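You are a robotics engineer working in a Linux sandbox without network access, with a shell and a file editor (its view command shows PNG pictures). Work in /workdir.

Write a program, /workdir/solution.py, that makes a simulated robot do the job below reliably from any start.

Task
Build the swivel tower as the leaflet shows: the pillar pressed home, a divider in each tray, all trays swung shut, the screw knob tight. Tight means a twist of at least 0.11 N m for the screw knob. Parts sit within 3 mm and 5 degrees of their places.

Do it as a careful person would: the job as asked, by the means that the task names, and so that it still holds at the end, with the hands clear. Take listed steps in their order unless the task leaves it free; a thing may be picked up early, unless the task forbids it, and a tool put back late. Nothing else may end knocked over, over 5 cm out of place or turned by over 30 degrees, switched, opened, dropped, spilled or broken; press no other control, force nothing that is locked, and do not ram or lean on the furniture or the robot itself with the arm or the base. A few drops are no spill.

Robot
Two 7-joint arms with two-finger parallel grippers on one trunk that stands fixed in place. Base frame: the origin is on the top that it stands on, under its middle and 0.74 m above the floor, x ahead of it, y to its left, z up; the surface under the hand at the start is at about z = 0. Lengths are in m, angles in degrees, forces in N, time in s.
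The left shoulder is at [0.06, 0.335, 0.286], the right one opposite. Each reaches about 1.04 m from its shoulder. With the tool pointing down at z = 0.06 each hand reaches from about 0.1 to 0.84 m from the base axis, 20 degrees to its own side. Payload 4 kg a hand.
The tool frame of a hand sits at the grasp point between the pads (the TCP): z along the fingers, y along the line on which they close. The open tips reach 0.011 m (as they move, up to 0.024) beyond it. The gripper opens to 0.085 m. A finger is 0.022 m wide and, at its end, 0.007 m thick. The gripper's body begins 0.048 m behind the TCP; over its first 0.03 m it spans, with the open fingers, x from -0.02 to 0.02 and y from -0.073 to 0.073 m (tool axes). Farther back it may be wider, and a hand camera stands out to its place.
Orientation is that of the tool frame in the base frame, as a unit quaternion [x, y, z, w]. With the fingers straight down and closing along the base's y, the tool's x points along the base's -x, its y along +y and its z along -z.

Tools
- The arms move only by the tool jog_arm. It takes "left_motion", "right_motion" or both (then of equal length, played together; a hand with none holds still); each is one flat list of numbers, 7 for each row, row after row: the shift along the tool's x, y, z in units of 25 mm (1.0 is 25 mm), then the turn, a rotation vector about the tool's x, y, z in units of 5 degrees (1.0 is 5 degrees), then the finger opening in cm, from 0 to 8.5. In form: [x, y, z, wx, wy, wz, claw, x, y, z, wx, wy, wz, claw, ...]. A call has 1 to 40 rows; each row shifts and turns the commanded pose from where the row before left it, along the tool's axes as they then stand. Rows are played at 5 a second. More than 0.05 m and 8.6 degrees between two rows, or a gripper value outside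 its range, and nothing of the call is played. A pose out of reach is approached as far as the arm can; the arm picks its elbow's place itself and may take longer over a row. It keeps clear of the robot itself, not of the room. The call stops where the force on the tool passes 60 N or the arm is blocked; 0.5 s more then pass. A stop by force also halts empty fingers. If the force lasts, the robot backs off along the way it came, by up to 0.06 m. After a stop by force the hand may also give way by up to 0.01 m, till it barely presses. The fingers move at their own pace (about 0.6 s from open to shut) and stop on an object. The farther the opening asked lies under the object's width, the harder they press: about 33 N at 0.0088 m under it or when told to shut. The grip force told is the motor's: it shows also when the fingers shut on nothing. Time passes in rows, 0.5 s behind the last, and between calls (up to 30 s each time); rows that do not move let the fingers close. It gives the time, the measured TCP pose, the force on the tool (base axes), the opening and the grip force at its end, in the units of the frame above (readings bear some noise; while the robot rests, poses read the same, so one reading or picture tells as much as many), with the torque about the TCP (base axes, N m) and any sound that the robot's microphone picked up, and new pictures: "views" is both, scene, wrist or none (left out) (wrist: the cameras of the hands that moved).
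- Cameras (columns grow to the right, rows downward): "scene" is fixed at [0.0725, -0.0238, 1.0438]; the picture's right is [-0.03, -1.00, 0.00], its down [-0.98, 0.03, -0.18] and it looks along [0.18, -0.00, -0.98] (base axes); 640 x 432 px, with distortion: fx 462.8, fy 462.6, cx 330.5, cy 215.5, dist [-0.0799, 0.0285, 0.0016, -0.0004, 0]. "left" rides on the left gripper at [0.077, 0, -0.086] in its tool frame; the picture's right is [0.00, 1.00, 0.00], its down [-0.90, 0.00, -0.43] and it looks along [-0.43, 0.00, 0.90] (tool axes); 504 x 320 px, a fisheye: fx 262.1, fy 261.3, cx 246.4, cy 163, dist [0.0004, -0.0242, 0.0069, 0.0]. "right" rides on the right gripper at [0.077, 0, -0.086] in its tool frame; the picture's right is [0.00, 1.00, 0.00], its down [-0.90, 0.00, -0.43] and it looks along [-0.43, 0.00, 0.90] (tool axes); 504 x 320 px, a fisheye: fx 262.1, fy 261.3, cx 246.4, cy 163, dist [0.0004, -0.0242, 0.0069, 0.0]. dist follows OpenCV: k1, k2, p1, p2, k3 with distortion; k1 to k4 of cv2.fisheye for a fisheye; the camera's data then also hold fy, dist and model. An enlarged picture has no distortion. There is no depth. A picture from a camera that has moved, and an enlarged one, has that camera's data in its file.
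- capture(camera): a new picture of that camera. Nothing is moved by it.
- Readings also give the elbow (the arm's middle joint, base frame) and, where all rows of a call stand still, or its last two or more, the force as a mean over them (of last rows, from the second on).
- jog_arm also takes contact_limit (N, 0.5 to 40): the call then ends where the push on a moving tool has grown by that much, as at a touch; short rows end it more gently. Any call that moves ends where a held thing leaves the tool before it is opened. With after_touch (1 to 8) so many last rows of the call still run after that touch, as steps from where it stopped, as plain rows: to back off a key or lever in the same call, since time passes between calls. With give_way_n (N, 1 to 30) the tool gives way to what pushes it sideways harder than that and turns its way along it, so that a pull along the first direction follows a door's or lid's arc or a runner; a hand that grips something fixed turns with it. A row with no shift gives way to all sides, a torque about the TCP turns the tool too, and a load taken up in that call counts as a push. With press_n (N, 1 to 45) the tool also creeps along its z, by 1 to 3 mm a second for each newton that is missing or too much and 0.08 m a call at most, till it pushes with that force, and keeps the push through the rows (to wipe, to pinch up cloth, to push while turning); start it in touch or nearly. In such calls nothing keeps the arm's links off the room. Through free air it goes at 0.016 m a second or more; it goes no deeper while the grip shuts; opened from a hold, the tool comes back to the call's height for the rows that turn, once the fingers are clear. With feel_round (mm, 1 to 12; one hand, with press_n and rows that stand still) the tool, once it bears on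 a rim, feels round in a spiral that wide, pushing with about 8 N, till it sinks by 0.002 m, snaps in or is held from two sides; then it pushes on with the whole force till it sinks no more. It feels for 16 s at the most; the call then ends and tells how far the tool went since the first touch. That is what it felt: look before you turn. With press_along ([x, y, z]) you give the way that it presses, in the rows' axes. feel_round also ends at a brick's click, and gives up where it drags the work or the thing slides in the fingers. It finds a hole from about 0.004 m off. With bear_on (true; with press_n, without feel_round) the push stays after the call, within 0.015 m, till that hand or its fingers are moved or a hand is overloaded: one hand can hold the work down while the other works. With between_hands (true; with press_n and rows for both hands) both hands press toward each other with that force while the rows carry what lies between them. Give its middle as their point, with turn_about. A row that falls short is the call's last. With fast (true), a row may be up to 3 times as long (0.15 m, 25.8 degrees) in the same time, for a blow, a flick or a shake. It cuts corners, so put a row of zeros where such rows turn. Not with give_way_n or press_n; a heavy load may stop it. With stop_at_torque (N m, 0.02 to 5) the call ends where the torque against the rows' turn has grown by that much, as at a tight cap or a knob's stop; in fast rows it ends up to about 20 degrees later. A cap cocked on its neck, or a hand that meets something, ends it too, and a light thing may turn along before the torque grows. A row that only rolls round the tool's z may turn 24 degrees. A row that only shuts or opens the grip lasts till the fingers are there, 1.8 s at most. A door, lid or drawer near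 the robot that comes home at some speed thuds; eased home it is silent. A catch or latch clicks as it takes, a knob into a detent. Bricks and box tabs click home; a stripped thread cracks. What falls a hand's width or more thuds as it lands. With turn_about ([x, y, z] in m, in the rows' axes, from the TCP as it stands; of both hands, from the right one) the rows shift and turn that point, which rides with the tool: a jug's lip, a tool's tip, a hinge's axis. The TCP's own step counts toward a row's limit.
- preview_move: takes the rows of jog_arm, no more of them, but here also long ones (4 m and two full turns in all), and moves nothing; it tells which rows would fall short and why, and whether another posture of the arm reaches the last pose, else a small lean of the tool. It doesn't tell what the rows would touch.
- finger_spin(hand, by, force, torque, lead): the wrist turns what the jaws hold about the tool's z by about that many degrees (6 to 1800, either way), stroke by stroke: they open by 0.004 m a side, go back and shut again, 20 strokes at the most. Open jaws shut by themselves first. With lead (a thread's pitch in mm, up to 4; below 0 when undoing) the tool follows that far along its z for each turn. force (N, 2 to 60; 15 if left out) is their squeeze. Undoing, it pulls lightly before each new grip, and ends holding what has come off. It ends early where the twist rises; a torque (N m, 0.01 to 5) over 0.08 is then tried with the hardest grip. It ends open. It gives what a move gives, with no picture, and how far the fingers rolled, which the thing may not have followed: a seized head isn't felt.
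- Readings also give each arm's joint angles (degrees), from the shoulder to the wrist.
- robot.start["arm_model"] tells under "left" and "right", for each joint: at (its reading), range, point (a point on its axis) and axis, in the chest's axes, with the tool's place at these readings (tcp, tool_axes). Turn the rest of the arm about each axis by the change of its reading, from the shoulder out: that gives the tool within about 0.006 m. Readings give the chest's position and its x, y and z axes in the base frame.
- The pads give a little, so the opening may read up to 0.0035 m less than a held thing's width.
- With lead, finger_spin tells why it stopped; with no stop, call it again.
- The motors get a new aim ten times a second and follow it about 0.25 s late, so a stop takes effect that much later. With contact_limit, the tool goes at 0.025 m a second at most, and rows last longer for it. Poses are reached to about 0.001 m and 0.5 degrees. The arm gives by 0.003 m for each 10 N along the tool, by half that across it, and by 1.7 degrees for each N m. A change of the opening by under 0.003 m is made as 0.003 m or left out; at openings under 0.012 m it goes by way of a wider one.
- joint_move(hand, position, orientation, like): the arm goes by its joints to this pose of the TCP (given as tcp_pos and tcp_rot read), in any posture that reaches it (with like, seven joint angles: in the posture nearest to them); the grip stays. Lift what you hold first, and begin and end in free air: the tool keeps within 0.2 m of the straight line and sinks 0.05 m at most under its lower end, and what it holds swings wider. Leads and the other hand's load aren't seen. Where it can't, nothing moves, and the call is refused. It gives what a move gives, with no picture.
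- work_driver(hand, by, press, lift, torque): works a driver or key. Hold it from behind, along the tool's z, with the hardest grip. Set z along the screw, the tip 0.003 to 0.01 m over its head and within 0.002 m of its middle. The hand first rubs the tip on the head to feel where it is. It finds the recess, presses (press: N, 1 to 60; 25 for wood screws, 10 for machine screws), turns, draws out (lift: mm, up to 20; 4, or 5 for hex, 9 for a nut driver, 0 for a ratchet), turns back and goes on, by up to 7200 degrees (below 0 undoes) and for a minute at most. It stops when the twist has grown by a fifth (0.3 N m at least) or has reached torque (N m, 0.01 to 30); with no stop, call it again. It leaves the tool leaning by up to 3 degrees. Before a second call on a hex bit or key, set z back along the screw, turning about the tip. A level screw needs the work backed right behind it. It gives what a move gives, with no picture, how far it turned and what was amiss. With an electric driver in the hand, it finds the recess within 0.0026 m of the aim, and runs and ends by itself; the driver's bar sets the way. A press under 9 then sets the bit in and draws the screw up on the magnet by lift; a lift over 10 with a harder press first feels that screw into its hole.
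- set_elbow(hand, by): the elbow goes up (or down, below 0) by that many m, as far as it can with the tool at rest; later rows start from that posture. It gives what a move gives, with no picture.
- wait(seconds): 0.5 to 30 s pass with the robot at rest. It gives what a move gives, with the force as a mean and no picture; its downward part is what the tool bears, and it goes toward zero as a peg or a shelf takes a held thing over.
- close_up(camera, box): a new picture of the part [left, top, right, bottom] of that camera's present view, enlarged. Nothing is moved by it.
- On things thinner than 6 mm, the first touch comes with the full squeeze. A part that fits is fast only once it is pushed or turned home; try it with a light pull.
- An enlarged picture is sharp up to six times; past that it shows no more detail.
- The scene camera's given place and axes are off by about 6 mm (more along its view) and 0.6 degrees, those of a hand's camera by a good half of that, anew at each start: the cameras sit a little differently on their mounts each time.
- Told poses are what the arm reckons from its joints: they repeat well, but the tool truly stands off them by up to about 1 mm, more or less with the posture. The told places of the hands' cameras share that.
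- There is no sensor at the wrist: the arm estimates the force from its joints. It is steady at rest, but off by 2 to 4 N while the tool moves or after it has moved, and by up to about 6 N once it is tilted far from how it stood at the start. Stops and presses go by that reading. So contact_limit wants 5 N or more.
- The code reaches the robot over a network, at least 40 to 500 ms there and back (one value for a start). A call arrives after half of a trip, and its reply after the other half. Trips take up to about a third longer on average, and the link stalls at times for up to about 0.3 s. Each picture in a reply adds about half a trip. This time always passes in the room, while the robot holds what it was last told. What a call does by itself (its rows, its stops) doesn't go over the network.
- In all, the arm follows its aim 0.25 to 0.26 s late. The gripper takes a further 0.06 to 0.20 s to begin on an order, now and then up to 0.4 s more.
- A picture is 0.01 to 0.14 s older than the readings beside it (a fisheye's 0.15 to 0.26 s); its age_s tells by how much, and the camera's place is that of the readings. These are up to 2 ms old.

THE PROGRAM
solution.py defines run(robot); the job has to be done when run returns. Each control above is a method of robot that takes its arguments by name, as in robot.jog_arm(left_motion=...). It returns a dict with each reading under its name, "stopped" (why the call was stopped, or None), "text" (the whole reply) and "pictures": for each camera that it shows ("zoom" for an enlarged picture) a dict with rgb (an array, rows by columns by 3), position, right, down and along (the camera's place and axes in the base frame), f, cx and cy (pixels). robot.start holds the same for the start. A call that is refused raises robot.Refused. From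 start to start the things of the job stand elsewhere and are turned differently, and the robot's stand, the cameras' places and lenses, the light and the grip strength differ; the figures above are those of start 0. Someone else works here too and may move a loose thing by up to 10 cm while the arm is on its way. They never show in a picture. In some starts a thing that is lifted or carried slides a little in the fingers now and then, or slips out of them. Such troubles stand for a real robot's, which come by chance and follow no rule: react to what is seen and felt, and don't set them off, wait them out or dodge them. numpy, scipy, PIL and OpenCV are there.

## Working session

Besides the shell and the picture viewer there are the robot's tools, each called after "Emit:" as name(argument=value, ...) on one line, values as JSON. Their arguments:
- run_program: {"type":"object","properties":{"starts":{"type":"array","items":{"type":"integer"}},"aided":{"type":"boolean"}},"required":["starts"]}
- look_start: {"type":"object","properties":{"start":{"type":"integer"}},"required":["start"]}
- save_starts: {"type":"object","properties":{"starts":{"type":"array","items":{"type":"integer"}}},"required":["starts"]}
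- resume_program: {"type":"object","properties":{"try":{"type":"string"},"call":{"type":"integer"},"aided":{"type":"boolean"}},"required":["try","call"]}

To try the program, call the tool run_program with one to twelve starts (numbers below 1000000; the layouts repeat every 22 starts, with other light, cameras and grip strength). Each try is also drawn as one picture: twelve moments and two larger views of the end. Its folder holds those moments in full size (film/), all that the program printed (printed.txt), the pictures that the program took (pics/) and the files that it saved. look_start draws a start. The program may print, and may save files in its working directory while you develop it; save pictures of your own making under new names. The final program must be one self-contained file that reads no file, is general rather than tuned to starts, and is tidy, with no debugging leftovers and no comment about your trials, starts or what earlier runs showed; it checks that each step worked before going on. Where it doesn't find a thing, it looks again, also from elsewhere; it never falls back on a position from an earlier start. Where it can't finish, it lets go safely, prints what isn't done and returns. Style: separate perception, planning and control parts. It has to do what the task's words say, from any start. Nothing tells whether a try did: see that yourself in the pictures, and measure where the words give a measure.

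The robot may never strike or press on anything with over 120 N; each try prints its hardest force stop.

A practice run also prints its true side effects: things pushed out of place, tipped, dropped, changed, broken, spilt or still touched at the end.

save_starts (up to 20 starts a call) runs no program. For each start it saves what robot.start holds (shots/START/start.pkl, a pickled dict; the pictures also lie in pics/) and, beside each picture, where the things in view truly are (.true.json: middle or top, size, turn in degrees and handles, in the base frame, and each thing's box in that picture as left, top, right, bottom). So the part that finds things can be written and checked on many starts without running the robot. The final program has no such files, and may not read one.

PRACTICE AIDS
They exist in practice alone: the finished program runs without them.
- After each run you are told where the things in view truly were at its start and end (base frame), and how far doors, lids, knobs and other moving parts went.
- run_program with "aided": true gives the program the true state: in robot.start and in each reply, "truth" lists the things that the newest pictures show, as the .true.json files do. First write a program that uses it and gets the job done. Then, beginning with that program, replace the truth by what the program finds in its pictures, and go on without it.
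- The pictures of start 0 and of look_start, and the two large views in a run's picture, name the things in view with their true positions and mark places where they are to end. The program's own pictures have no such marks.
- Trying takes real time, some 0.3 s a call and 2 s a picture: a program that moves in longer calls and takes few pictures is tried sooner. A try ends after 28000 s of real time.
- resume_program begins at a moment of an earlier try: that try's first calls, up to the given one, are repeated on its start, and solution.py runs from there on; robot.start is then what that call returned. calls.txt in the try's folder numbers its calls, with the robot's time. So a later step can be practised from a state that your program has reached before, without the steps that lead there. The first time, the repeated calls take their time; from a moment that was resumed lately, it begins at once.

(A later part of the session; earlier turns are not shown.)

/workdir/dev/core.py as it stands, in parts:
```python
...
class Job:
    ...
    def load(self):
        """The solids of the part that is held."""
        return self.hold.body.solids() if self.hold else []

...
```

```bash
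cd /workdir; sed -n 1,380p src/60_job.py
```

```text
# ======================================================================================
# The job
# ======================================================================================

@dataclass
class Hold:
    """A part in a hand."""
    arm: Arm
    shape: Shape
    grip: Grip          # as it was planned
    tool: np.ndarray    # the tool's pose in the part's frame, as last measured
    failures: int = 0

    @property
    def body(self):
        return Body(self.shape, self.arm.pose @ inv(self.tool))


class Job:
    """Works through the leaflet, looking before and checking after each step."""
    ATTEMPTS = 10
    CARRY = STUD_TOP + 25 * MM    # above this height a part is clear of the tower
    SETTLE = 4.5 * MM             # fingers may meet what a part lies on this far above their goal
    THREAD_ANGLE = 360 * (THREAD_START - THREAD_END) / THREAD_PITCH
    DITHER = ((0, 0), (0, 0), (0, 0), (1, 0), (-1, 0), (0, 1), (0, -1))    # mm, fit after fit

    def __init__(self, robot):
        self.robot, self.steps = robot, leaflet()
        self.arms = {side: Arm(robot, side) for side in ("left", "right")}
        self.planner = Planner({side: arm.chain for side, arm in self.arms.items()})
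        self.scene, self.hold, self.working = Scene(), None, None
        self.step, self.dither = self.steps[0], None
        self.troubles = (Trouble, robot.Refused, np.linalg.LinAlgError, cv2.error)
        self.last_seen, self.pressed, self.screwed = {}, False, 0.0

    def run(self):
        try:
            self.survey()
            for step in self.steps:
                self.persist(step, self.add)
            self.persist(self.steps[-1], self.tighten)
            print("The tower is built.")
        except Exception as error:    # whatever it is, the hands must let go safely
            missing = [step.name for step in self.steps if step.name not in self.scene.built]
            print(f"Stopped: {error!r}. Not done: {', '.join([*missing, 'tightening'])}.")
        self.withdraw()

    def persist(self, step, action):
        """Tries an action until it works, backing off after each failure."""
        self.step, self.dither, self.planner.shunned = step, itertools.cycle(self.DITHER), []
        for _ in range(self.ATTEMPTS):
            try:
                return action(step)
            except self.troubles as trouble:
                print(f"{step.name}: {trouble}")
            with contextlib.suppress(*self.troubles):
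                self.back_off(step)
        raise Defeat(f"the {step.name} would not go into its place")

    def add(self, step):
        """Adds a part to the tower."""
        if self.hold and (self.hold.failures > 1 or self.hold.grip not in step.kind.grips):
            self.put_away(step)
        if not self.hold:
            self.fetch(step)
        if self.hold:
            self.fit(step, self.align(step) @ spot_at(*next(self.dither), 0))
            if not self.look_at_seat(step):
                raise Trouble("it is not seen in its place")
        if step.name not in self.scene.built:
            raise Trouble("it does not sit right")

    # Finding things -------------------------------------------------------------------

    def survey(self):
        """Looks over the bench with both hands, and learns how their cameras sit."""
        arms = list(self.arms.values())
        views = [arm.view(arm.lens) for arm in arms]
        paths, way = {}, {arm: np.copysign(1, arm.chain.roll(arm.pose)) for arm in arms}
        for arm in arms:
            out = np.array([0.31, arm.pose[1, 3]]) - arm.chain.shoulder[:2]
            out[0] = max(out[0], np.sqrt(max(0.3 ** 2 - out[1] ** 2, 0)))
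            spot = arm.chain.upright([*arm.chain.shoulder[:2] + out, 0.37], 120 * way[arm])
            paths[arm] = glide(arm.aim, spot)
        for _ in range(3):
            follow_together(self.robot, paths)
            views += [arm.glance() for arm in arms]
            paths = {arm: [arm.aim @ turn_z(-way[arm] * angle) for angle in range(20, 121, 20)]
                     for arm in arms}
        for arm in arms:
            pictures = [view.picture for view in views if view.mount is arm.mount]
            calibrate_on_pads(pictures, arm.eye, arm.mount, arm.gap)
        sides = [view.pose[1, 3] for view in views]
        region, mounts = [(-0.06, min(sides) - 0.25), (0.72, max(sides) + 0.35)], [a.mount for a in arms]
        refine(Finder(views, region).rims(), views, (6, 6, 0, 0, 0, 0), mounts=mounts,
               doubts=(3, 2, 1.2, 0.7, 0.4))
        finder, scene = Finder(views, region), self.scene
        middle = shift(0.35, np.mean(sides))
        found = {name: finder.find(name) or self.look_for(name, middle)
                 for name in ("foot", "pillar", "rack")}
        scene.foot, stand = found["foot"].pose, found["pillar"].pose
        scene.fixed["stand"] = Body(STAND, stand)
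        scene.loose["pillar"] = Body(PILLAR, stand @ shift(z=STAND_TOP))
        scene.set_rack(found["rack"], [s.name for s in self.steps if s.kind is DIVIDER_KIND])
        self.planner.set_bench(scene.bench())
        for step in self.steps:
            self.last_seen[step.name] = middle
            body = step.name not in scene.loose and finder.find(step.name)
            if body:
                scene.loose[step.name] = body

    def recognise(self, name, views, near, reach):
        """A thing that some views show within `reach` of a place, or None."""
        solids = self.scene.solids(name) if name != "foot" else self.scene.on_table()
        region = [near[:2, 3] - reach - 0.07, near[:2, 3] + reach + 0.07]
        finder = Finder(views, region, solids + self.load())
        if name == "foot" and self.scene.foot is not None:
            return finder.foot(self.scene.tower().shape)
        return finder.find(name)

    def look_round(self, spot, points=None):
        """Views from above a place with the hand rolled three ways; of some points, close ones."""
        point = self.planner.vantage(spot)
        arms = [self.hold.arm] if self.hold else self.arms.values()
        arm = min(arms, key=lambda arm: arm.chain.strain(arm.chain.upright(point, 0))
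                  + 0.5 * (arm is not self.working))
        way, views = np.copysign(1, arm.chain.roll(arm.pose)), []
        for roll in (110, 0, -110):
            route = self.route(arm, arm.chain.upright(point, way * roll))
            if route:
                self.take(arm, route)
                views.append(arm.glance() if points is None else arm.close_up(points, 20))
        return views

    def look_for(self, name, near):
        """Looks for the foot, the stand or the rack."""
        for spot in lookouts(near, 0.25)[:12]:
            views = self.look_round(spot)
            body = views and self.recognise(name, views, spot, 0.22)
            if body:
                return body
        raise Defeat(f"the {name} is nowhere to be seen")

    def search(self, step):
        """Finds a part however it lies, starting where it was last seen."""
        name, shape, scene = step.name, step.kind.shape, self.scene

        def strays(spot, points, reach, *poses):
            views = self.look_round(spot, points)
            if len(views) < 2:
                return []
            return scene.strays(name, shape, views, self.planner.bench, spot, reach, poses)

        if (self.working and apart(self.working.pose, scene.seat(step)) < 0.06
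                and apart(self.last_seen[name], scene.seat(step)) < 0.015
                and self.look_at_seat(step)):
            return
        for spot in lookouts(self.last_seen[name], 0.16)[:40]:
            for guess in strays(spot, place(spot, arc(125, 20)[:, :3]), 0.12):
                for body in strays(guess.pose @ shape.middle(), guess.skin(), 0.08, guess.pose):
                    return self.note(step, body)
        raise Defeat(f"the {name} is nowhere to be seen")

    def note(self, step, body):
        """Notes a part as built if it sits in its place, and else as loose."""
        scene = self.scene
        offs = (inv(scene.foot @ step.seat @ turn_z(angle)) @ body.pose for angle in step.kind.turns)
        off = min(offs, key=lambda off: abs(yaw_of(off)))
        if (self.pressed and norm(off[:3, 3]) < step.kind.leeway and tilt_of(off) < 3.5
                and abs(yaw_of(off)) < 8):
            angle = yaw_of(off) if step.kind is TRAY_KIND else 0
            scene.built[step.name] = Body(body.shape, swung(angle) @ step.seat)
            scene.loose.pop(step.name, None)
        else:
            scene.loose[step.name] = body
            if has_fallen(body.pose) and apart(body.pose, scene.foot) > 0.14:
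                scene.pass_over(step.name)    # there will be more room round it later

    def look_again(self, arm, step):
        """Finds a part anew from just above it; tells whether it is about where it was."""
        name, before = step.name, self.scene.loose.pop(step.name)
        self.last_seen[name] = before.pose
        body, solids = Body(before.shape, before.pose), self.scene.solids()
        view = arm.close_up(before.skin(), 25)
        if (step.kind is DIVIDER_KIND and tilt_of(body.pose) < 45
                and fit_divider(body, view, solids, (4, 9, 0, 0, 0, 2.4)) > 0.25):
            there = True
            count_crests([body], [view])
        elif has_fallen(before.pose) or step.kind is DIVIDER_KIND:
            body.pose = before.pose
            there = has_fallen(before.pose) and fit_fallen(name, body, view, solids)
        elif step.kind.turns == ANY_TURN:
            there = fit_on_table(body, [view], solids, 7, 0) > 0.5
        else:
            there = fit_turnable(body, [view], solids) > 0.6
        if not there:
            movable = step.kind in (TRAY_KIND, LID_KIND, KNOB_KIND) and not has_fallen(before.pose)
            body = movable and self.recognise(name, [arm.glance()], before.pose, 0.11)
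        if body:
            self.scene.loose[name] = body
        return there and norm(rotation_vector(inv(before.pose) @ body.pose)) < np.radians(8)

    # Getting about --------------------------------------------------------------------

    def load(self):
        """The solids of the part that is held."""
        return self.hold.body.solids() if self.hold else []

    def postures(self):
        return {side: (arm.joints, arm.aim) for side, arm in self.arms.items()}

    def obstacles(self, arm):
        """The things on the table, and the other hand if that holds a part."""
        if self.hold and self.hold.arm is not arm:
            return self.scene.solids() + self.load() + hand_at(self.hold.arm.pose, self.hold.arm.gap)
        return self.scene.solids()

    def route(self, arm, pose, dip=0.0):
        hold = self.hold
        load = place(inv(hold.tool), hold.shape.skin()) if hold and hold.arm is arm else ()
        return self.planner.route(arm.side, arm.joints, arm.aim, pose, self.obstacles(arm), load, dip)

    def take(self, arm, route):
        self.make_room(arm, route.balls, 0.02)
        self.working = arm
        arm.take(route)

    def travel(self, arm, *poses, dip=0.0):
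        """Goes to the first of some poses to which there is a free way."""
        route = next(filter(None, (self.route(arm, pose, dip) for pose in poses)), None)
        if route is None:
            raise Trouble(f"the {arm.side} arm has no free way")
        self.take(arm, route)

    def make_room(self, arm, balls, margin):
        """Moves the other arm away if it is idle and near the room that this one needs."""
        other = self.arms[opposite(arm.side)]
        if ball_gap(balls, other.balls()) < margin:
            idle = not (self.hold and self.hold.arm is other)
            route = idle and self.planner.parking(other.side, other.joints, other.aim,
                                                  self.obstacles(other), balls, arm.balls())
            if route:
                other.take(route)
            elif ball_gap(balls, other.balls()) < 0:
                raise Trouble(f"the {other.side} arm cannot get out of the way")

    def watch(self, arm, pose, body):
        """Goes to the pose near a given one from which the camera sees the most of a body."""
        load = [solid.moved(inv(arm.pose)) for solid in self.load()]
        site = Site(pose, self.scene.solids(), 0)

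        def loss(spot):
            camera = arm.camera(spot)
            eye = place(inv(body.pose), camera.pose[:3, 3])
            points = place(body.pose, body.shape.samples(eye)[:, :3])
            seen = camera.visible(points, body.solids() + [solid.moved(spot) for solid in load])
            return (apart(spot, pose) - seen.mean()
                    + 0.05 * min(self.planner.effort(arm.side, site, spot, arm.gap), 20))

        back, aside = (unit(pose[:3, k] * [-1, -1, 0]) for k in (0, 1))
        spots = sorted((shift(*x * back + y * aside) @ pose
                        for x in (0, 0.035, 0.07) for y in (0, 0.04, -0.04)), key=loss)
        self.travel(arm, *spots[:3], pose)

    # Fetching a part ------------------------------------------------------------------

    def seat_site(self, step):
        return Site(self.scene.seat(step), self.scene.solids(step.name), step.lift)

    def plan(self, step):
        """How to take a part, and whether it can go straight to its seat in that grip."""
        kind, planner, arms, seat = step.kind, self.planner, self.postures(), self.seat_site(step)
        pose = self.scene.loose[step.name].pose
        source = Site(shift(z=self.SETTLE * has_fallen(pose)) @ pose, seat.things, planner.HOVER)
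        fitting = [] if kind is KNOB_KIND and has_fallen(pose) else kind.grips
        direct = planner.transfer(kind, source, seat, arms, planner.picks(source, arms, fitting))
        if direct and (direct.cost < 4 or kind in (PILLAR_KIND, DIVIDER_KIND)):
            return direct, True
        picks = planner.picks(source, arms, kind.grips + kind.spare)
        cost, first = planner.relay(kind, source, planner.stops(kind, seat.things, seat, arms), arms,
                                    [pick for pick in picks if pick.grip.lean < 60])
        if direct and direct.cost < cost + 1:
            return direct, True
        first = first or planner.transfer(kind, source, None, arms, picks)
        if first is None:
            if not self.scene.pass_over(step.name):
                del self.scene.loose[step.name]
                self.last_seen[step.name] = pose
            raise Trouble("no hand can get at it")
        return first, False

    def fetch(self, step):
        """Takes a part in a grip that suits its seat, unless it turns out to sit there."""
        for _ in range(6):
            if step.name not in self.scene.loose:
                self.search(step)
            if step.name in self.scene.built:
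                return
            transfer, direct = self.plan(step)
            arm, grip = self.arms[transfer.side], transfer.grip
            self.make_room(arm, transfer.balls, 0.09)
            arm.claw = grip.opening
            low = self.scene.loose[step.name].pose @ grip.pose
            self.travel(arm, shift(z=self.planner.HOVER) @ low, dip=self.planner.HOVER)
            if self.look_again(arm, step):
                self.pick_up(arm, step, grip)
                if direct:
                    return
                self.put_away(step)
        raise Trouble("it keeps getting away")

    def close_on(self, arm, body, grip, way):
        """Closes a hand on a part, coming in against a direction; gives the hold."""
        goal = body.pose @ grip.pose
        arm.move(shift(*0.022 * way) @ goal)
        if arm.reach(goal) and norm((arm.pose - goal)[:3, 3]) > self.SETTLE:
            self.planner.shunned.append(goal)
            raise Trouble("the fingers met something on their way")
        arm.set_jaws(0)
        if not arm.holds(grip):
            self.planner.shunned.append(goal)
            raise Trouble(f"the fingers closed to {arm.gap / MM:.1f} mm")
        return Hold(arm, body.shape, grip, inv(body.pose) @ arm.aim)

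    def pick_up(self, arm, step, grip):
        body = self.scene.loose[step.name]
        self.hold = self.close_on(arm, body, grip, way_out(body.pose @ grip.pose))
        del self.scene.loose[step.name]
        on_tower = apart(body.pose, self.scene.foot) < 0.06
        arm.reach(shift(z=max(0.016, on_tower * (step.entry - body.pose[2, 3]))) @ arm.aim)
        arm.rise(0.03)
        self.check_hold()

    def check_hold(self):
        if not self.hold.arm.holds(self.hold.grip):
            raise Trouble("it is not held as it should be")

    def measure_hold(self, step, *points):
        """Looks closely at the held part; gives its pose, or None, and the view."""
        hold = self.hold
        shape = hold.shape if hold.grip in step.kind.grips else LOOKS[hold.shape].shape
        pivot = hold.tool @ shift(z=finger_reach(hold.grip.width) - 5 * MM)
        body = Body(shape, hold.body.pose, pivot)
        view = hold.arm.close_up(np.vstack([body.skin(), *points]))
        return body.pose if fit_in_hand(body, view) else None, view

    def update_hold(self, step):
        """Notes how the held part sits in the fingers now, if that shows; gives that grip."""
        hold, pose = self.hold, self.measure_hold(step)[0]
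        if pose is not None:
            hold.tool = inv(pose) @ hold.arm.pose
        return replace(hold.grip, pose=hold.tool)

    def put_away(self, step, passes=3):
        """Stands the held part on the table, if need be after passing it from hand to hand.

        Where that cannot be done, the part is laid down as it is.
        """
        kind, planner, things = step.kind, self.planner, self.scene.solids()
        stops = planner.stops(kind, things, self.seat_site(step), self.postures())
        while True:
            side, grip = self.hold.arm.side, self.update_hold(step)
            poses = planner.landings(kind, side, grip, stops)[:10]
            way = (not poses and passes > 0 and self.hold.failures < 3
                   and planner.handover(kind, side, grip, stops, self.postures(), things))
            if not way:
                return self.set_down(step, poses + planner.layings(kind, side, grip, things))
            self.hand_over(step, way)
            passes -= 1

    def hand_over(self, step, way):
        """Passes the held part to the other hand."""
        hold, giver, taker = self.hold, self.hold.arm, self.arms[way.side]
        back = shift(z=-self.planner.STANDOFF)
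        self.travel(giver, way.target @ hold.tool)
        taker.claw = way.grip.opening
        self.travel(taker, way.target @ way.grip.pose @ back)
        self.update_hold(step)
```

```bash
cd /workdir; sed -n 381,700p src/60_job.py
```

```text
        try:
            self.hold = self.close_on(taker, hold.body, way.grip, -taker.aim[:3, 2])
        finally:
            idle, grip = (taker, way.grip) if self.hold is hold else (giver, hold.grip)
            idle.set_jaws(grip.opening)
            idle.move(idle.aim @ back, 0.02)
        self.check_hold()
        self.make_room(taker, taker.balls(), 0.12)

    def set_down(self, step, poses):
        """Puts the held part down at the first of some poses to which there is a free way."""
        hold, arm = self.hold, self.hold.arm
        self.travel(arm, *(shift(z=0.03) @ pose @ hold.tool for pose in poses), dip=0.03)
        pose = shift(z=-0.03) @ arm.aim @ inv(hold.tool)
        arm.reach(shift(z=-MM) @ pose @ hold.tool, 4 * MM)
        self.release(step)
        self.scene.loose[step.name] = tidied(Body(hold.shape, pose))

    def release(self, step):
        hold = self.hold
        self.last_seen[step.name], self.hold = hold.body.pose, None
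        hold.arm.set_jaws(hold.grip.width + 9 * MM)
        hold.arm.rise(0.03, 0.01)

    # Fitting a part -------------------------------------------------------------------

    def over_seat(self, step):
        """The tool's pose with the held part on its seat, turned as is easiest."""
        arm, site = self.hold.arm, self.seat_site(step)
        poses = [site.pose @ turn_z(angle) @ self.hold.tool for angle in step.kind.turns]
        roll, weight = (-75, 1 / 60) if step.kind is KNOB_KIND else (arm.chain.roll(arm.aim), 1 / 600)
        efforts = [self.planner.effort(arm.side, site, pose, self.hold.grip.opening)
                   + weight * abs(arm.chain.roll(pose) - roll) for pose in poses]
        if min(efforts) == np.inf:
            self.put_away(step)
            raise Trouble("its place is out of reach with this grip")
        return poses[int(np.argmin(efforts))]

    def sight_tower(self, step):
        """Brings the held part above the tower and finds the tower there; gives the view."""
        arm, scene = self.hold.arm, self.scene
        for _ in range(3):
            high = shift(z=self.CARRY - step.seat[2, 3]) @ self.over_seat(step)
            self.watch(arm, high, scene.tower())
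            self.check_hold()
            view, noted = arm.glance(), scene.foot
            view.cover += self.load()
            scene.track(view)
            if scene.refit([view], [], (0, 0, 0.05)) > 0.42:
                return view
            scene.foot = noted
            moved = self.recognise("foot", [view], noted, 0.11) or self.look_for("foot", noted)
            scene.foot = levelled(moved.pose)
        raise Trouble("the tower is not plainly seen")

    def has_tipped(self, step):
        """Whether the held part has been tipped in the fingers by what it met."""
        pose = self.measure_hold(step)[0]
        return pose is None or tilt_of(self.hold.tool @ inv(self.hold.arm.pose) @ pose) > 3

    def align(self, step):
        """Measures the held part against the tower; gives the tool's pose that seats it."""
        hold, arm, scene = self.hold, self.hold.arm, self.scene
        overview = self.sight_tower(step)
        seat = self.over_seat(step)
        spin = inv(scene.seat(step)) @ seat @ inv(hold.tool)
        self.travel(arm, shift(z=step.lift + 3 * MM) @ seat, dip=step.lift + 3 * MM)
        pose, view = self.measure_hold(step, place(scene.seat(step), (0, 0, step.lift - 0.015)))
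        if pose is None:
            raise Trouble("it is not plainly seen in the hand")
        hold.tool = inv(pose) @ arm.pose
        view.cover += self.load()
        scene.refit([overview, view], [], (*step.seat[:2, 3], step.entry))
        return scene.seat(step) @ spin @ hold.tool

    def fit(self, step, seat):
        """Brings the held part to its seat; `seat` is the tool's pose there."""
        {PILLAR_KIND: self.press_pillar, TRAY_KIND: self.thread_tray, LID_KIND: self.lower_lid,
         DIVIDER_KIND: self.slot_divider, KNOB_KIND: self.start_knob}[step.kind](step, seat)

    @staticmethod
    def poise(arm, pose):
        """Holds the tool as exactly as can be at a pose in free air."""
        arm.move(pose)
        if norm(arm.aim[:3, 3] - pose[:3, 3]) > 0.3 * MM:
            arm.move(pose)

    def short_of(self, seat):
        """How far the tool stands above a pose."""
        return self.hold.arm.pose[2, 3] - seat[2, 3]

    def press_pillar(self, step, seat):
        arm = self.hold.arm
        self.poise(arm, shift(z=step.lift - 3 * MM) @ seat)
        arm.heard = ""
        arm.reach(shift(z=-MM) @ seat, 3 * MM)
        if self.short_of(seat) > 6 * MM:
            arm.press(20, 1, feel_round=4)
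        for force in (26, 36):
            if "snap" not in arm.heard and self.short_of(seat) < 6 * MM:
                arm.press(force, 2.4)
        if "snap" not in arm.heard and self.short_of(seat) > 0:
            raise Trouble("it did not snap home")
        self.pressed = True
        self.release(step)

    def thread_tray(self, step, seat):
        """Lowers a tray down the rod, a little open, and swings it shut."""
        arm, frame = self.hold.arm, seat @ inv(self.hold.tool)

        def at(angle, height):
            return frame @ swung(angle, height) @ self.hold.tool

        self.poise(arm, at(5, step.lift - 3 * MM))
        caught = arm.reach(at(5, ROD_SHOULDER - 13 * MM - step.seat[2, 3]), 3 * MM)
        if caught or self.has_tipped(step):
            raise Trouble("its sleeve caught on the rod")
        if arm.reach(at(5, MM)) and self.short_of(seat) > 3 * MM:
            raise Trouble("it stuck on the rod")
        arm.feel([at(angle, MM) for angle in (4, 3, 2, 1, 0)])
        self.release(step)

    def slot_divider(self, step, seat):
        """Puts a divider in with one end first, and swings its tray shut by it."""
        arm, site = self.hold.arm, self.seat_site(step)
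        held = inv(site.pose) @ seat

        def at(x, z, tilt=0):
            return site.pose @ spot_at(x, 0, z) @ turn_y(tilt) @ held

        end = min((-1, 1), key=lambda end: 0.4 * end
                  + self.planner.crowding(at(0, 21, 4 * end), arm.gap, site.things))
        self.poise(arm, at(-1.8 * end, 27, 4 * end))
        way = [(-1.8, 24, 4), (-1.8, 21, 4), (-1.8, 21, 4), (0.9, 21, 4), (0.9, 21, 4),
               (0.9, 19.5, 2), (0.6, 17, 0), *((0, z, 0) for z in (14, 11, 8, 5, 2.5, 0.5))]
        touched = arm.feel([at(x * end, z, tilt * end) for x, z, tilt in way])
        opened = self.find_grooves(site, held) if touched else 0
        if self.has_tipped(step):
            raise Trouble("it met something above its place")
        shut = self.scene.foot @ swung(-0.4) @ step.seat @ spot_at(-0.7 - 0.9 * opened, 0, 0.5)
        arm.reach(shut @ held, MM)
        self.release(step)

    def find_grooves(self, site, held):
        """Tries a divider that stopped in its tray a little turned and aside, till it sinks.

        Gives the angle by which the tray has proved to be farther open than was thought.
        """
        arm, seat = self.hold.arm, site.pose @ held
        if self.short_of(seat) < 16 * MM:
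            arm.reach(shift(z=0.5 * MM) @ seat, 2.5 * MM)
        tries, yaw = [(0, 2), (0, -2), (1.2, 0), (-1.2, 0), (0, 3.6)], 0
        while self.short_of(seat) > 3 * MM:
            if not tries or self.short_of(seat) > 16 * MM:
                raise Trouble("it met something above its place")
            y, yaw = tries.pop(0)
            arm.feel([site.pose @ spot_at(0, y, z) @ turn_z(yaw) @ held
                      for z in (16, 16, 14, 12, 9, 6, 3, 0.5, 0.5)])
        return max(yaw, 0)

    def lower_lid(self, step, seat):
        arm = self.hold.arm
        self.poise(arm, shift(z=step.lift - 3 * MM) @ seat)
        touched = arm.reach(shift(z=-0.5 * MM) @ seat, 2.5 * MM)
        if (touched and self.short_of(seat) > 3 * MM) or self.has_tipped(step):
            raise Trouble("it met something above its place")
        self.release(step)

    def start_knob(self, step, seat):
        """Sets the knob on its thread and gives it a first turn."""
        arm = self.hold.arm
        self.poise(arm, shift(z=step.lift - 3 * MM) @ seat)
        arm.reach(shift(z=-2 * MM) @ seat, 2 * MM)
        if self.short_of(seat) > 1.6 * MM:
            arm.press(8, 1, feel_round=3)
        if self.short_of(seat) > 1.6 * MM:
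            raise Trouble("it did not go onto its thread")
        angle = self.roll_range(arm)[1] - arm.chain.roll(arm.pose)
        self.screwed += angle
        try:
            arm.twist(levelled(arm.pose @ inv(self.hold.tool)), angle, 6)
        finally:
            self.release(step)

    def look_at_seat(self, step):
        """Looks for a part at its seat from the hand above it; tells whether it shows there."""
        arm, scene = self.working, self.scene
        left = yaw_of(inv(scene.seat(step)) @ self.last_seen[step.name])
        spin = turn_z(min(step.kind.turns, key=lambda angle: abs(wrap(angle - left))))
        high = raised(shift(z=0.02) @ arm.aim, self.CARRY + 0.02)
        for roll in (0, 60, -60):
            body = Body(step.kind.shape, scene.seat(step) @ spin)
            if step.name in scene.built or (roll and not self.route(arm, high @ turn_z(roll))):
                continue
            self.watch(arm, high @ turn_z(roll), body)
            view = arm.close_up(np.vstack([body.skin(), scene.tower().skin()]))
            scene.track(view, body.solids(), (0, -8) if step.kind is KNOB_KIND else (0,))
            scene.refit([view], body.solids(), step.seat[:3, 3])
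            body.pose, solids = scene.seat(step) @ spin, scene.tower().solids()
            if step.kind is DIVIDER_KIND:
                there = fit_divider(body, view, solids, (2, 3, 4, 0, 0, 4.8)) > 0.25
            else:
                there = fit_in_tower(body, [view], solids) > 0.45
            if there:
                self.note(step, body)
        return step.name in scene.built or step.name in scene.loose

    # Tightening the knob --------------------------------------------------------------

    def roll_range(self, arm):
        """How far the tool can roll each way over the knob; makes room for that."""
        *ends, balls = self.planner.roll_range(arm.side, arm.joints, arm.aim, TURNING_GRIP.opening,
                                               self.scene.solids("knob"))
        self.make_room(arm, balls, 0.02)
        return ends

    def over_knob(self, arm, axis, roll, height=0.0):
        """The tool's pose round the knob, as far as that has been screwed down."""
        level = max(THREAD_START - THREAD_PITCH * self.screwed / 360, THREAD_END)
        return arm.chain.upright((axis @ shift(z=level + height) @ TURNING_GRIP.pose)[:3, 3], roll)

    def tighten(self, step):
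        """Screws the knob down until the tower gives way, or the fingers slip in two grips.

        The hand keeps turning round one axis, so that its strokes do not walk the tower along.
        """
        if step.name not in self.scene.built:
            self.add(step)
        arm, axis, firm = self.working, levelled(self.scene.foot @ ROD), 0
        arm.claw = TURNING_GRIP.opening
        self.travel(arm, *(self.over_knob(arm, axis, roll, 0.03) for roll in (0, -60, 60)), dip=0.03)
        arm.move(self.over_knob(arm, axis, arm.chain.roll(arm.aim), 6 * MM))
        first, last = self.roll_range(arm)
        while firm < 1:
            if self.screwed > 1.6 * self.THREAD_ANGLE or last - first < 40:
                raise Trouble("it does not get tight")
            if apart(axis, self.scene.foot @ ROD) > 3.5 * MM:
                axis = levelled(self.scene.foot @ ROD)
            arm.roll_to(first)
            self.poise(arm, self.over_knob(arm, axis, first))
            arm.set_jaws(0)
            if arm.gap < 12 * MM:
                del self.scene.built[step.name]
                self.screwed = 0.0
            if not arm.holds(TURNING_GRIP):
                raise Trouble(f"the fingers closed to {arm.gap / MM:.1f} mm")
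            sign = self.stroke(arm, last)
            firm = sign and firm + sign
            arm.set_jaws(TURNING_GRIP.width + 12 * MM)
            arm.rise(9 * MM)

    def stroke(self, arm, last):
        """Turns the knob up to a roll, by small steps near the thread's end.

        The hand presses down with half of what the pads can bear, so that neither the tower nor
        the fingers give way before the twist is well over what is asked for.  Gives 1 if the
        tower turned all the same, and a half if in a small step the fingers slipped and sank or
        the wrist felt a hard twist, which may have other causes than a tight knob.
        """
        scene, force = self.scene, float(np.clip(0.37 * arm.squeeze, 7, 12))
        arm.press(force, 1.2)
        while (room := last - arm.chain.roll(arm.pose)) > 12:
            to_go = self.THREAD_ANGLE - 50 - self.screwed
            angle, start, noted = min(room, max(to_go, 14)), arm.pose, scene.foot
            stopped = arm.twist(levelled(start), angle, force)
            self.screwed += arm.chain.roll(arm.pose) - arm.chain.roll(start)
            scene.track(arm.glance(), turns=range(0, -33, -8))
            print(f"stroke {angle:.0f} {self.screwed:.0f} F {force:.0f} sunk {(start[2, 3] - arm.pose[2, 3])/MM:.1f} tower {yaw_of(inv(noted) @ scene.foot):.1f} {stopped}")
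            if yaw_of(inv(noted) @ scene.foot) < -3 - angle / 20:
                return 1
            if stopped or start[2, 3] - arm.pose[2, 3] > (1.4 + angle / 120) * MM:
                return 0.5 * (to_go < 14)
        return 0

    # When something goes wrong --------------------------------------------------------

    def back_off(self, step):
        """Lifts the working hand clear, with the part if it still has it."""
        hold = self.hold
        arm = hold.arm if hold else self.working
        if arm is None:
            return
        arm.play([arm.aim] * 2)
        if hold and arm.gap > 0.4 * hold.grip.width:
            hold.failures += 1
            height = self.CARRY - hold.body.pose[2, 3]
        else:
            if hold:
                self.last_seen[step.name], self.hold = hold.body.pose, None
            arm.set_jaws(max(arm.claw, arm.gap + 12 * MM if arm.claw == 0 else 0))
            height = min(0.05, self.CARRY + 0.05 - arm.pose[2, 3])
        if height > 0:
            arm.reach(shift(z=min(height, 0.03)) @ arm.aim)
            arm.rise(max(height - 0.03, 0))

    def withdraw(self):
        """Puts down what is held and takes the hands clear."""
        try:
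            if self.hold:
                self.put_away(self.step, passes=0)
            for arm in self.arms.values():
                if arm.aim[2, 3] < 0.26:
                    arm.move(raised(arm.aim, 0.26))
        except self.troubles as trouble:
            print(f"While withdrawing: {trouble}")


def run(robot):
    Job(robot).run()
```

```bash
cd /workdir; cat dev/lf.py; cat dev/sv.py; cat dev/sv2.py; cat dev/mockall.sh; cat dev/ed.py; ls runs | tail -30; ls dev/data | head -30
```

```text
from replay import *
import core as C
L=load('/workdir/runs/027_start62/log.pkl')
ims=[]
pics=[L[0][2]['pictures'][s] for s in ('left','right')]+[p for x in L[1:12] if isinstance(x[2],dict) for p in (x[2].get('pictures') or {}).values()]
for p in pics[:8]:
    p=dict(p,rgb=cv2.imdecode(p["rgb"],cv2.IMREAD_COLOR)); v=C.View(p,C.Mount()); im=cv2.resize(p['rgb'],None,fx=1.25,fy=1.25).copy()
    for dx,col in ((0.134,(255,0,0)),(0.193,(0,0,255))):
        x0=0.64-0.0965
        pts=C.polygon([(x0*1000,-238,0),((x0+dx)*1000,-238,265),((x0+dx)*1000,182,265),(x0*1000,182,0),(x0*1000,-238,0)],spacing=8)[:,:3]
        px,ok=v.project(pts)
        for q in px[ok]*1.25: cv2.circle(im,tuple(int(a) for a in q),1,col,-1)
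    ims.append(im)
M=np.vstack([np.hstack(ims[i:i+2]) for i in range(2,8,2)])
cv2.imwrite('v.png',M[...,::-1])
from replay import *; import core; from core import *; import time
S=pickle.load(open('/workdir/dev/data/surveys.pkl','rb'))
np.set_printoptions(precision=2,suppress=True,linewidth=200)
def finder_of(s):
    got=[]; F=core.Finder
    class Spy(F):
        def find(self,name): got.append(self); raise End()
    core.Finder=Spy
    try: Job(Fake(S[s])).survey()
    except End: pass
    core.Finder=F
    return F(got[0].views,got[0].region)
if __name__=='__main__':
  for s in sorted(S)[int(sys.argv[1])::2]:
    f=finder_of(s); st=f.pillar(); y=st.pose[1,3]-0.155
    out=[]
    for p in f.plan(28).peaks(SLOT_LINES, range(0,180,6),3):
        sc,b=f.settle(RACK,p); out.append(f"({(b.pose[0,3]-0.48)/MM:.0f},{(b.pose[1,3]-y)/MM:.0f}) {sc:.2f}")
    print(s,round(y,2),out,flush=True)
from sv import *
for s in sorted(S)[int(sys.argv[1])::2]:
    f=finder_of(s); st=f.pillar(); b=f.rack(); print(s,((b.pose[:2,3]-st.pose[:2,3])/MM).round(),round(yaw_of(b.pose),1),end=' | ',flush=True)
cd /workdir; cat src/*.py > dev/core.py; export OMP_NUM_THREADS=1 OPENBLAS_NUM_THREADS=1; (python3 dev/mock.py "${1:-range(0,10)}" > /tmp/a.txt 2>&1 & python3 dev/mock.py "${2:-range(10,20)}" > /tmp/b.txt 2>&1; wait); cat /tmp/a.txt /tmp/b.txt | cut -c1-400
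def sub(f,a,b,c=1):
    f='/workdir/src/'+[x for x in __import__('os').listdir('/workdir/src') if x.startswith(f)][0]
    s=open(f).read(); assert s.count(a)>=1,(f,a); open(f,'w').write(s.replace(a,b,c))
def between(f,a,b,new):
    """replaces from the start of a up to (not including) b"""
    f='/workdir/src/'+[x for x in __import__('os').listdir('/workdir/src') if x.startswith(f)][0]
    s=open(f).read(); i=s.index(a); j=s.index(b,i+len(a)) if b else len(s); open(f,'w').write(s[:i]+new+s[j:])
023_start3
023_start7
023_start9
024_start22
024_start23
024_start24
024_start25
024_start33
024_start35
024_start36
024_start37
024_start38
024_start39
024_start40
024_start41
025_start41
026_start41
027_start26
027_start27
027_start28
027_start29
027_start30
027_start31
027_start32
027_start34
027_start57
027_start60
027_start62
027_start63
028_start62
drops.pkl
res_019_start0.pkl
res_019_start10.pkl
res_019_start3.pkl
res_020_start11.pkl
res_020_start13.pkl
res_020_start14.pkl
res_020_start15.pkl
res_020_start16.pkl
res_020_start17.pkl
res_020_start18.pkl
res_020_start19.pkl
res_022_start1.pkl
res_022_start12.pkl
res_022_start14.pkl
res_022_start19.pkl
res_022_start3.pkl
res_022_start5.pkl
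res_022_start6.pkl
res_022_start8.pkl
res_023_start0.pkl
res_023_start18.pkl
res_023_start3.pkl
res_023_start7.pkl
res_hover.pkl
surveys.pkl
```

```bash
cd /workdir; cat dev/mock.py; cat dev/rec.py; cat dev/replay.py; cat dev/tr.py; cat dev/lg.py
```

```text
from util import *
from layouts import layout,start
import core,traceback
class Refused(Exception): pass
class Mock:
    Refused=Refused
    def __init__(s,n):
        s.start=start(n); s.t=0; s.log=[]
    def attach(s,job):
        s.job=job; s.q={h:a.joints.copy() for h,a in job.arms.items()}; s.aim={h:a.chain.forward(a.joints)[0] for h,a in job.arms.items()}
        s.off={h:inv(s.aim[h])@a.pose for h,a in job.arms.items()}; s.aim={h:a.pose.copy() for h,a in job.arms.items()}; s.gap={h:0.085 for h in s.q}; s.sw=0; s.mingap=1; s.elb=0
    def reply(s,text=''):
        r={'stopped':None,'text':text}
        for h,a in s.job.arms.items():
            r[h+'_tcp_pos']=s.aim[h][:3,3]; r[h+'_tcp_rot']=Rotation.from_matrix(s.aim[h][:3,:3]).as_quat(); r[h+'_joint angles']=np.degrees(s.q[h]); r[h+'_finger_gap']=s.gap[h]; r[h+'_elbow']=a.chain.forward(s.q[h])[2]
        return r
    def jog_arm(s,**kw):
        n=0
        for h,a in s.job.arms.items():
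            if h+'_motion' not in kw: continue
            R=np.array(kw[h+'_motion']).reshape(-1,7); n=len(R); o=[x for x in s.job.arms.values() if x is not a][0]
            for r in R:
                assert norm(r[:3])*.025<=0.05 and (norm(r[3:6])*5<=8.6 or (norm(r[:5])<1e-6 and abs(r[5])*5<=24)),r
                s.aim[h]=s.aim[h]@nudge(np.r_[r[:3]*.025,np.radians(r[3:6]*5)])
                keep=a.chain.LEAST_ROOM; a.chain.LEAST_ROOM=keep*0; f=a.chain.follow(s.q[h],[s.aim[h]]); a.chain.LEAST_ROOM=keep
                if f is None: s.log.append(f'SHORT {h} {np.degrees(s.q[h]).round().tolist()} {s.aim[h][:3,3].round(2)} '+'/'.join(f.name for f in traceback.extract_stack()[-7:-2])); return s.reply('out of reach')
                s.q[h]=f[0]; s.sw=max(s.sw,abs(np.degrees(f[0][2]))); s.mingap=min(s.mingap,ball_gap(a.chain.balls([s.aim[h]],f[1]),o.balls()))
            s.gap[h]=R[-1,6]/100 or s.job.width[h]
        s.t+=n*0.2+0.8
        return s.reply()
    def joint_move(s,hand,position,orientation,like):
        a=s.job.arms[hand]; q=np.radians(like); s.t+=1+np.degrees(abs(q-s.q[hand]).max())/20; s.elb+=1; s.q[hand]=q
        s.aim[hand]=shift(*position); s.aim[hand][:3,:3]=Rotation.from_quat(orientation).as_matrix(); return s.reply()
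class MJob(Job):
    def survey(s):
        L=layout(s.n); tp={t['name']:true_pose(t) for t in L}; sc=s.scene; P=shift(*tp['white pillar'][:2,3])
        if s.m is not None:
            tp={t['name']:true_pose(t) for t in layout(s.m)}; d=P@inv(shift(*tp['white pillar'][:2,3])); tp={k:d@v for k,v in tp.items()}
        sc.foot=tp['tower foot']; sc.fixed['stand']=Body(STAND,P); sc.loose['pillar']=Body(PILLAR,P@shift(z=STAND_TOP))
        sc.set_rack(Body(RACK,P@shift(0.005,-0.155)),[x.name for x in s.steps if x.kind is DIVIDER_KIND]); s.planner.set_bench(sc.bench()); s.width={}
        for k in TRAY_HUES: sc.loose[k]=Body(TRAY,tp[k.replace(' ',' round ')])
        sc.loose['lid']=Body(LID,tp['tower lid']); sc.loose['knob']=Body(KNOB,shift(*tp['screw knob'][:3,3]))
        s.last_seen={x.name:shift() for x in s.steps}
        paths={}
        for a in s.arms.values():
            out=np.array([0.31,a.pose[1,3]])-a.chain.shoulder[:2]; out[0]=max(out[0],np.sqrt(max(.09-out[1]**2,0))); w=np.sign(a.chain.roll(a.pose))
            a.follow(glide(a.aim,a.chain.upright([*a.chain.shoulder[:2]+out,0.37],120*w))); a.follow([a.aim@turn_z(-w*k) for k in range(20,241,20)])
    def plan(s,step):
        t,d=super().plan(step); s.robot.log.append(f"{step.name[0] if 'div' in step.name else step.name[:2]}{t.side[0].upper()}{t.cost:.0f}{'' if d else '>'}"); return t,d
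    def look_again(s,arm,step): return True
    def sight_tower(s,step):
        high=shift(z=s.CARRY-step.seat[2,3])@s.over_seat(step); s.watch(s.hold.arm,high,s.scene.tower())
    def align(s,step):
        s.sight_tower(step); arm=s.hold.arm; seat=s.over_seat(step); s.travel(arm,shift(z=step.lift+.003)@seat,dip=step.lift+.003); return seat
    def fit(s,step,seat): s.hold.arm.reach(seat); s.release(step)
    def tighten(s,step): pass
    def look_at_seat(s,step):
        arm=s.working; body=Body(step.kind.shape,s.scene.seat(step))
        s.watch(arm,raised(shift(z=0.02)@arm.aim,s.CARRY+0.02),body); s.scene.built[step.name]=Body(body.shape,step.seat); s.scene.loose.pop(step.name,None); return True
    def close_on(s,arm,body,grip,way): s.width[arm.side]=grip.width; return super().close_on(arm,body,grip,way)
    def measure_hold(s,step,*p): return s.hold.body.pose,None
    def hand_over(s,step,way): s.robot.log.append(f'H{s.hold.grip.lean:.0f}-{way.grip.lean:.0f}c{way.cost:.0f}'); super().hand_over(step,way)
    def set_down(s,step,poses):
        super().set_down(step,poses)
        if has_fallen(s.scene.loose[step.name].pose): s.robot.log.append('LAID')
if __name__=='__main__':
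  for n in eval(sys.argv[1]):
    m=Mock(n%100); j=MJob(m); j.n=n%100; j.m=n//100-1 if n>=100 else None; j.ATTEMPTS=1; m.attach(j); t0=time.time()
    core.print=lambda *a: m.log.append('['+' '.join(a).replace('divider of the ','d ')[:60]+']') if 'built' not in a[0] else None
    j.run(); print(n,*m.log,f'| T{m.t:.0f} c{time.time()-t0:.0f} sw{m.sw:.0f} e{m.elb} g{m.mingap*1000:.0f}',flush=True)


# ---------------------------------------------------------------- dev recorder
import pickle as _pk, os as _os, sys as _sys, time as _time, traceback as _tb
class _Rec:
    def __init__(s, robot, past=None):
        s._r, s.Refused, s._past, s._f, s._n = robot, robot.Refused, list(past or []), open("log.pkl", "wb"), 0
        s.start = s._past.pop(0)[2] if s._past else robot.start
        s._save("start", {}, s.start)
    def _save(s, name, kw, reply):
        if isinstance(reply, dict) and reply.get("pictures"):
            reply = dict(reply, pictures={k: dict(p, rgb=cv2.imencode(".png", p["rgb"], [cv2.IMWRITE_PNG_COMPRESSION, 1])[1]) for k, p in reply["pictures"].items()})
        _pk.dump((name, kw, reply), s._f); s._f.flush()
    def __getattr__(s, name):
        def call(**kw):
            if s._past:
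                was, _, reply = s._past.pop(0)
                assert was == name, (was, name, s._n)
            else:
                try: reply = getattr(s._r, name)(**kw)
                except s.Refused as e: reply = str(e)
            s._n += 1; s._save(name, kw, reply)
            if isinstance(reply, dict) and "clock" in reply:
                s._t0 = s.__dict__.get("_t0", reply["clock"])
                if reply["clock"] - s._t0 > LIMIT: raise RuntimeError("dev time limit")
            if isinstance(reply, str): raise s.Refused(reply)
            return reply
        return call
def _load(path):
    out = []
    with open(path, "rb") as f:
        while True:
            try: name, kw, r = _pk.load(f)
            except EOFError: return out
            if isinstance(r, dict):
                for p in (r.get("pictures") or {}).values(): p["rgb"] = cv2.imdecode(p["rgb"], cv2.IMREAD_COLOR)
            out.append((name, kw, r))
SNAP, LIMIT = None, 2500
def _job(robot):
    if not SNAP: return Job(_Rec(robot))
    S = _pk.load(open(SNAP, "rb")); job = Job(_Rec(robot, [("start", {}, S["start"])])); sc = job.scene
    unpack = lambda d: {k: Body(globals()[s], p) for k, (s, p) in d.items()}
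    sc.foot, sc.fixed, sc.loose, sc.built = S["foot"], unpack(S["fixed"]), unpack(S["loose"]), unpack(S["built"])
    for s, a in job.arms.items():
        a.read(S["last"]); a.mount.error, a.mount.weight, a.aim, a.claw = S["arms"][s]
    job.last_seen, job.screwed, job.working, job.pressed = S["last_seen"], S["screwed"], job.arms.get(S["working"]), "pillar" in sc.built
    if S["hold"]:
        side, name, pose, tool = S["hold"]; kind = next(s.kind for s in job.steps if s.name == name)
        job.hold = Hold(job.arms[side], kind.shape, min(kind.grips + kind.spare, key=lambda g: norm(g.pose - pose)), tool)
    job.planner.set_bench(sc.bench()); job.survey = lambda: None
    add = job.add; job.add = lambda step: None if step.name in sc.built else add(step)
    job.resumed = S["step"]
    return job
def _go(job):
    job.run()
def run(robot):
    _go(_job(robot))
"""replay(run) -> events: every fit with its views, the call number and the truth."""
import sys, pickle, copy, importlib.util, io, contextlib
sys.path.insert(0,'/workdir/dev')
import cv2, numpy as np
class End(BaseException): pass
def load(path):
    out=[]
    with open(path,'rb') as f:
        while True:
            try: out.append(pickle.load(f))
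            except EOFError: return out
def decode(r):
    if isinstance(r,dict) and r.get('pictures'):
        r=dict(r,pictures={k:dict(p,rgb=cv2.imdecode(p['rgb'],cv2.IMREAD_COLOR)) for k,p in r['pictures'].items()})
    return r
class Fake:
    class Refused(Exception): pass
    def __init__(s,log,upto=None):
        s.log,s.n,s.upto=log,0,upto or len(log)-1; s.start=decode(log[0][2]); s.truth=log[0][2].get('truth',[])
    def __getattr__(s,name):
        def call(**kw):
            s.n+=1
            if s.n>s.upto: raise End('end')
            was,_,r=s.log[s.n]
            if was!=name: raise End(f'diverged at {s.n}: {was} != {name}')
            if isinstance(r,str): raise s.Refused(r)
            s.truth=r.get('truth',s.truth); return decode(r)
        return call
def module(path):
    spec=importlib.util.spec_from_file_location('sol',path); m=importlib.util.module_from_spec(spec); sys.modules['sol']=m; spec.loader.exec_module(m); return m
def replay(run,upto=None,code=None,hooks=('fit_on_table','fit_in_tower','fit_divider','fit_in_hand','fit_turnable'),quiet=False):
    m=module(code or f'/workdir/runs/{run}/solution.py'); robot=Fake(load(f'/workdir/runs/{run}/log.pkl'),upto); events=[]; depth=[0]
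    def wrap(name):
        f=getattr(m,name)
        def g(body,views,*a,**k):
            before=body.pose.copy(); depth[0]+=1
            solids=a[0] if a else []
            try: res=f(body,views,*a,**k)
            finally: depth[0]-=1
            if depth[0]==0:
                vs=views if isinstance(views,list) else [views]
                vs=[copy.copy(v) for v in vs]
                for v in vs: v.cover=list(v.cover)
                events.append(dict(fn=name,n=robot.n,caller=sys._getframe(1).f_code.co_name,before=before,body=copy.copy(body),views=vs,solids=list(solids),res=res,truth=robot.truth,args=a))
            return res
        setattr(m,name,g)
    for h in hooks:
        if hasattr(m,h): wrap(h)
    m.print=lambda *a,**k: (quiet or print(f'[{robot.n}]',*a))
    if getattr(m,'SNAP',None): m._Rec=lambda r,p=None:r; job=m._job(robot)
    else: job=m.Job(robot)
    robot._n=0; robot._save=lambda *a:None
    try: m._go(job) if hasattr(m,'_go') else job.run()
    except End as e: quiet or print(e)
    except (KeyError,RuntimeError) as e: print("Error",e)
    return m,job,robot,events
"""tr.py RUN [upto]: replays a run and traces the job's main steps"""
from replay import *; import replay as R
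run=sys.argv[1]; upto=int(sys.argv[2]) if len(sys.argv)>2 else None; frm=int(sys.argv[3]) if len(sys.argv)>3 else 0
mod=R.module; st={}
def module(path):
    m=mod(path)
    def P(p): return f"({p[0,3]*1000:.0f},{p[1,3]*1000:.0f},{p[2,3]*1000:.0f}) y{m.yaw_of(p):.0f} t{m.tilt_of(p):.0f}"
    def wrap(cls,name,show):
        f=getattr(cls,name)
        def g(s,*a,**k):
            if cls is m.Job: st['job']=s
            r=f(s,*a,**k); n=st['job'].robot.n
            if n>=frm: print(f'[{n}] {name}',show(s,r,*a))
            return r
        setattr(cls,name,g)
    wrap(m.Job,'survey',lambda s,r:[P(s.scene.foot),*[f'{k[-12:]} {P(b.pose)}' for k,b in {**s.scene.fixed,**s.scene.loose}.items()]])
    wrap(m.Job,'plan',lambda s,r,step:f"{step.name} {r[0].side} direct {r[1]} cost {r[0].cost:.1f} lean {r[0].grip.lean:.0f}")
    wrap(m.Job,'look_again',lambda s,r,arm,step:f"{r} {step.name in s.scene.loose and P(s.scene.loose[step.name].pose)}")
    wrap(m.Job,'note',lambda s,r,step,b:f"{step.name} {P(b.pose)} built {step.name in s.scene.built}")
    wrap(m.Job,'set_down',lambda s,r,step,p:P(s.scene.loose[step.name].pose))
    wrap(m.Job,'hand_over',lambda s,r,step,w:w.side)
    wrap(m.Scene,'strays',lambda s,r,name,shape,views,*a:f"{P(a[-3])} {a[-2]} {[P(b.pose) for b in r]}")
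    return m
R.module=module
m,job,robot,ev=replay(run,upto,hooks=())
"""lg.py RUN a b: the calls in short"""
from replay import *
L=load(f'/workdir/runs/{sys.argv[1]}/log.pkl'); np.set_printoptions(precision=1,suppress=True,linewidth=200)
from scipy.spatial.transform import Rotation as Ro
for n in range(int(sys.argv[2]),int(sys.argv[3])+1):
    name,kw,r=L[n]
    if isinstance(r,str): print(n,name,'REFUSED',r); continue
    sides=[s for s in('left','right') if f'{s}_motion' in kw or kw.get('hand')==s]
    s=f"{n} {r.get('clock',0):.1f} {name} "+' '.join(f"{k}={v if not isinstance(v,list) else len(v)//7}" for k,v in kw.items() if k not in('position','like','orientation','press_along','box'))
    for a in sides:
        z=Ro.from_quat(r[f'{a}_tcp_rot']).as_matrix()
        s+=f" -> {np.array(r[f'{a}_tcp_pos'])*1000} gap {r[f'{a}_finger_gap']*1000:.1f} F {np.array(r[f'{a}_wrist_force'])}"
        if len(sys.argv)>4: s+=f" el {np.array(r[f'{a}_elbow'])*1000} q {np.round(r[f'{a}_joint angles'])} z {z[:,2]}"
    print(s,(r.get('stopped') or '')[:70],r.get('heard') or '')
```

```bash
cd /workdir/dev; cat layouts.py | head -40; cat mksurvey.py; python3 - <<'E'
import pickle,json,glob
S=pickle.load(open('/workdir/dev/data/surveys.pkl','rb')); print(sorted(S))
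for n in range(20):
    for f in glob.glob(f'/workdir/shots/{n}/pics/*scene.true.json'):
        T=json.load(open(f)); T=T if isinstance(T,list) else T.get('things',T)
        if n==0: print([t['name'] for t in T])
        l=[t for t in T if 'leaf' in t['name']]; p=[t for t in T if 'pillar' in t['name']]
        print(n,[(t['name'],t.get('middle') or t.get('top'),t.get('turn')) for t in l+p])
E
```

```text
import json,glob,pickle,numpy as np
def layout(s):
    th={}
    for f in sorted(glob.glob(f'/workdir/shots/{s}/pics/*.true.json')):
        for t in json.load(open(f))['things']:
            k=t['name']
            if k=='white divider': k+=f"{t['centre'][1]:.3f}"
            th[k]=t
    return list(th.values())
def start(s): return pickle.load(open(f'/workdir/shots/{s}/start.pkl','rb'))
if __name__=='__main__':
    for s in range(20):
        L=layout(s); d=start(s)
        o=f"{s:2d} L{np.round(d['left_tcp_pos'],2).tolist()} R{np.round(d['right_tcp_pos'],2).tolist()} "
        for n in ['white pillar','tower foot','blue','green','yellow','orange','red','tower lid','screw knob','leaflet']:
            t=[t for t in L if t['name'].startswith(n)]
            o+=f"{n.split()[-1][:2]}"+(f"({t[0]['centre'][0]*100:.0f},{t[0]['centre'][1]*100:.0f},{t[0]['yaw']:.0f}) " if t else '(?) ')
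        print(o)
import glob,pickle,os
out={}
if os.path.exists('data/surveys.pkl'): out=pickle.load(open('data/surveys.pkl','rb'))
for p in sorted(glob.glob('/workdir/runs/*/log.pkl'))[::-1]:
    run=p.split('/')[-2]; s=int(run.split('start')[1].split('_')[0])
    if s in out: continue
    L=[]
    with open(p,'rb') as f:
        try:
            for k in range(10): L.append(pickle.load(f))
        except EOFError: continue
    if [l[0] for l in L]==['start']+['jog_arm','capture','capture']*3: out[s]=L
pickle.dump(out,open('data/surveys.pkl','wb')); print(sorted(out))
[0, 1, 2, 3, 4, 5, 6, 7, 8, 9, 10, 11, 12, 13, 14, 15, 16, 17, 18, 19, 22, 23, 24, 25, 33, 35, 36, 37, 38, 39, 40, 41]
['tower foot', 'blue round tray', 'white divider', 'green round tray', 'white divider', 'yellow round tray', 'white divider', 'orange round tray', 'white divider', 'red round tray', 'white divider', 'tower lid', 'white pillar', 'screw knob', 'leaflet', 'jute twine reel']
0 [('leaflet', None, None), ('white pillar', None, None)]
1 [('leaflet', None, None), ('white pillar', None, None)]
2 [('leaflet', None, None), ('white pillar', None, None)]
3 [('white pillar', None, None)]
4 [('white pillar', None, None)]
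5 [('leaflet', None, None), ('white pillar', None, None)]
6 [('white pillar', None, None)]
7 [('white pillar', None, None)]
8 [('white pillar', None, None)]
9 [('white pillar', None, None)]
10 [('leaflet', None, None), ('white pillar', None, None)]
11 [('white pillar', None, None)]
12 [('leaflet', None, None), ('white pillar', None, None)]
13 [('white pillar', None, None)]
14 [('leaflet', None, None), ('white pillar', None, None)]
15 [('white pillar', None, None)]
16 [('white pillar', None, None)]
17 [('white pillar', None, None)]
18 [('leaflet', None, None), ('white pillar', None, None)]
19 [('white pillar', None, None)]
```

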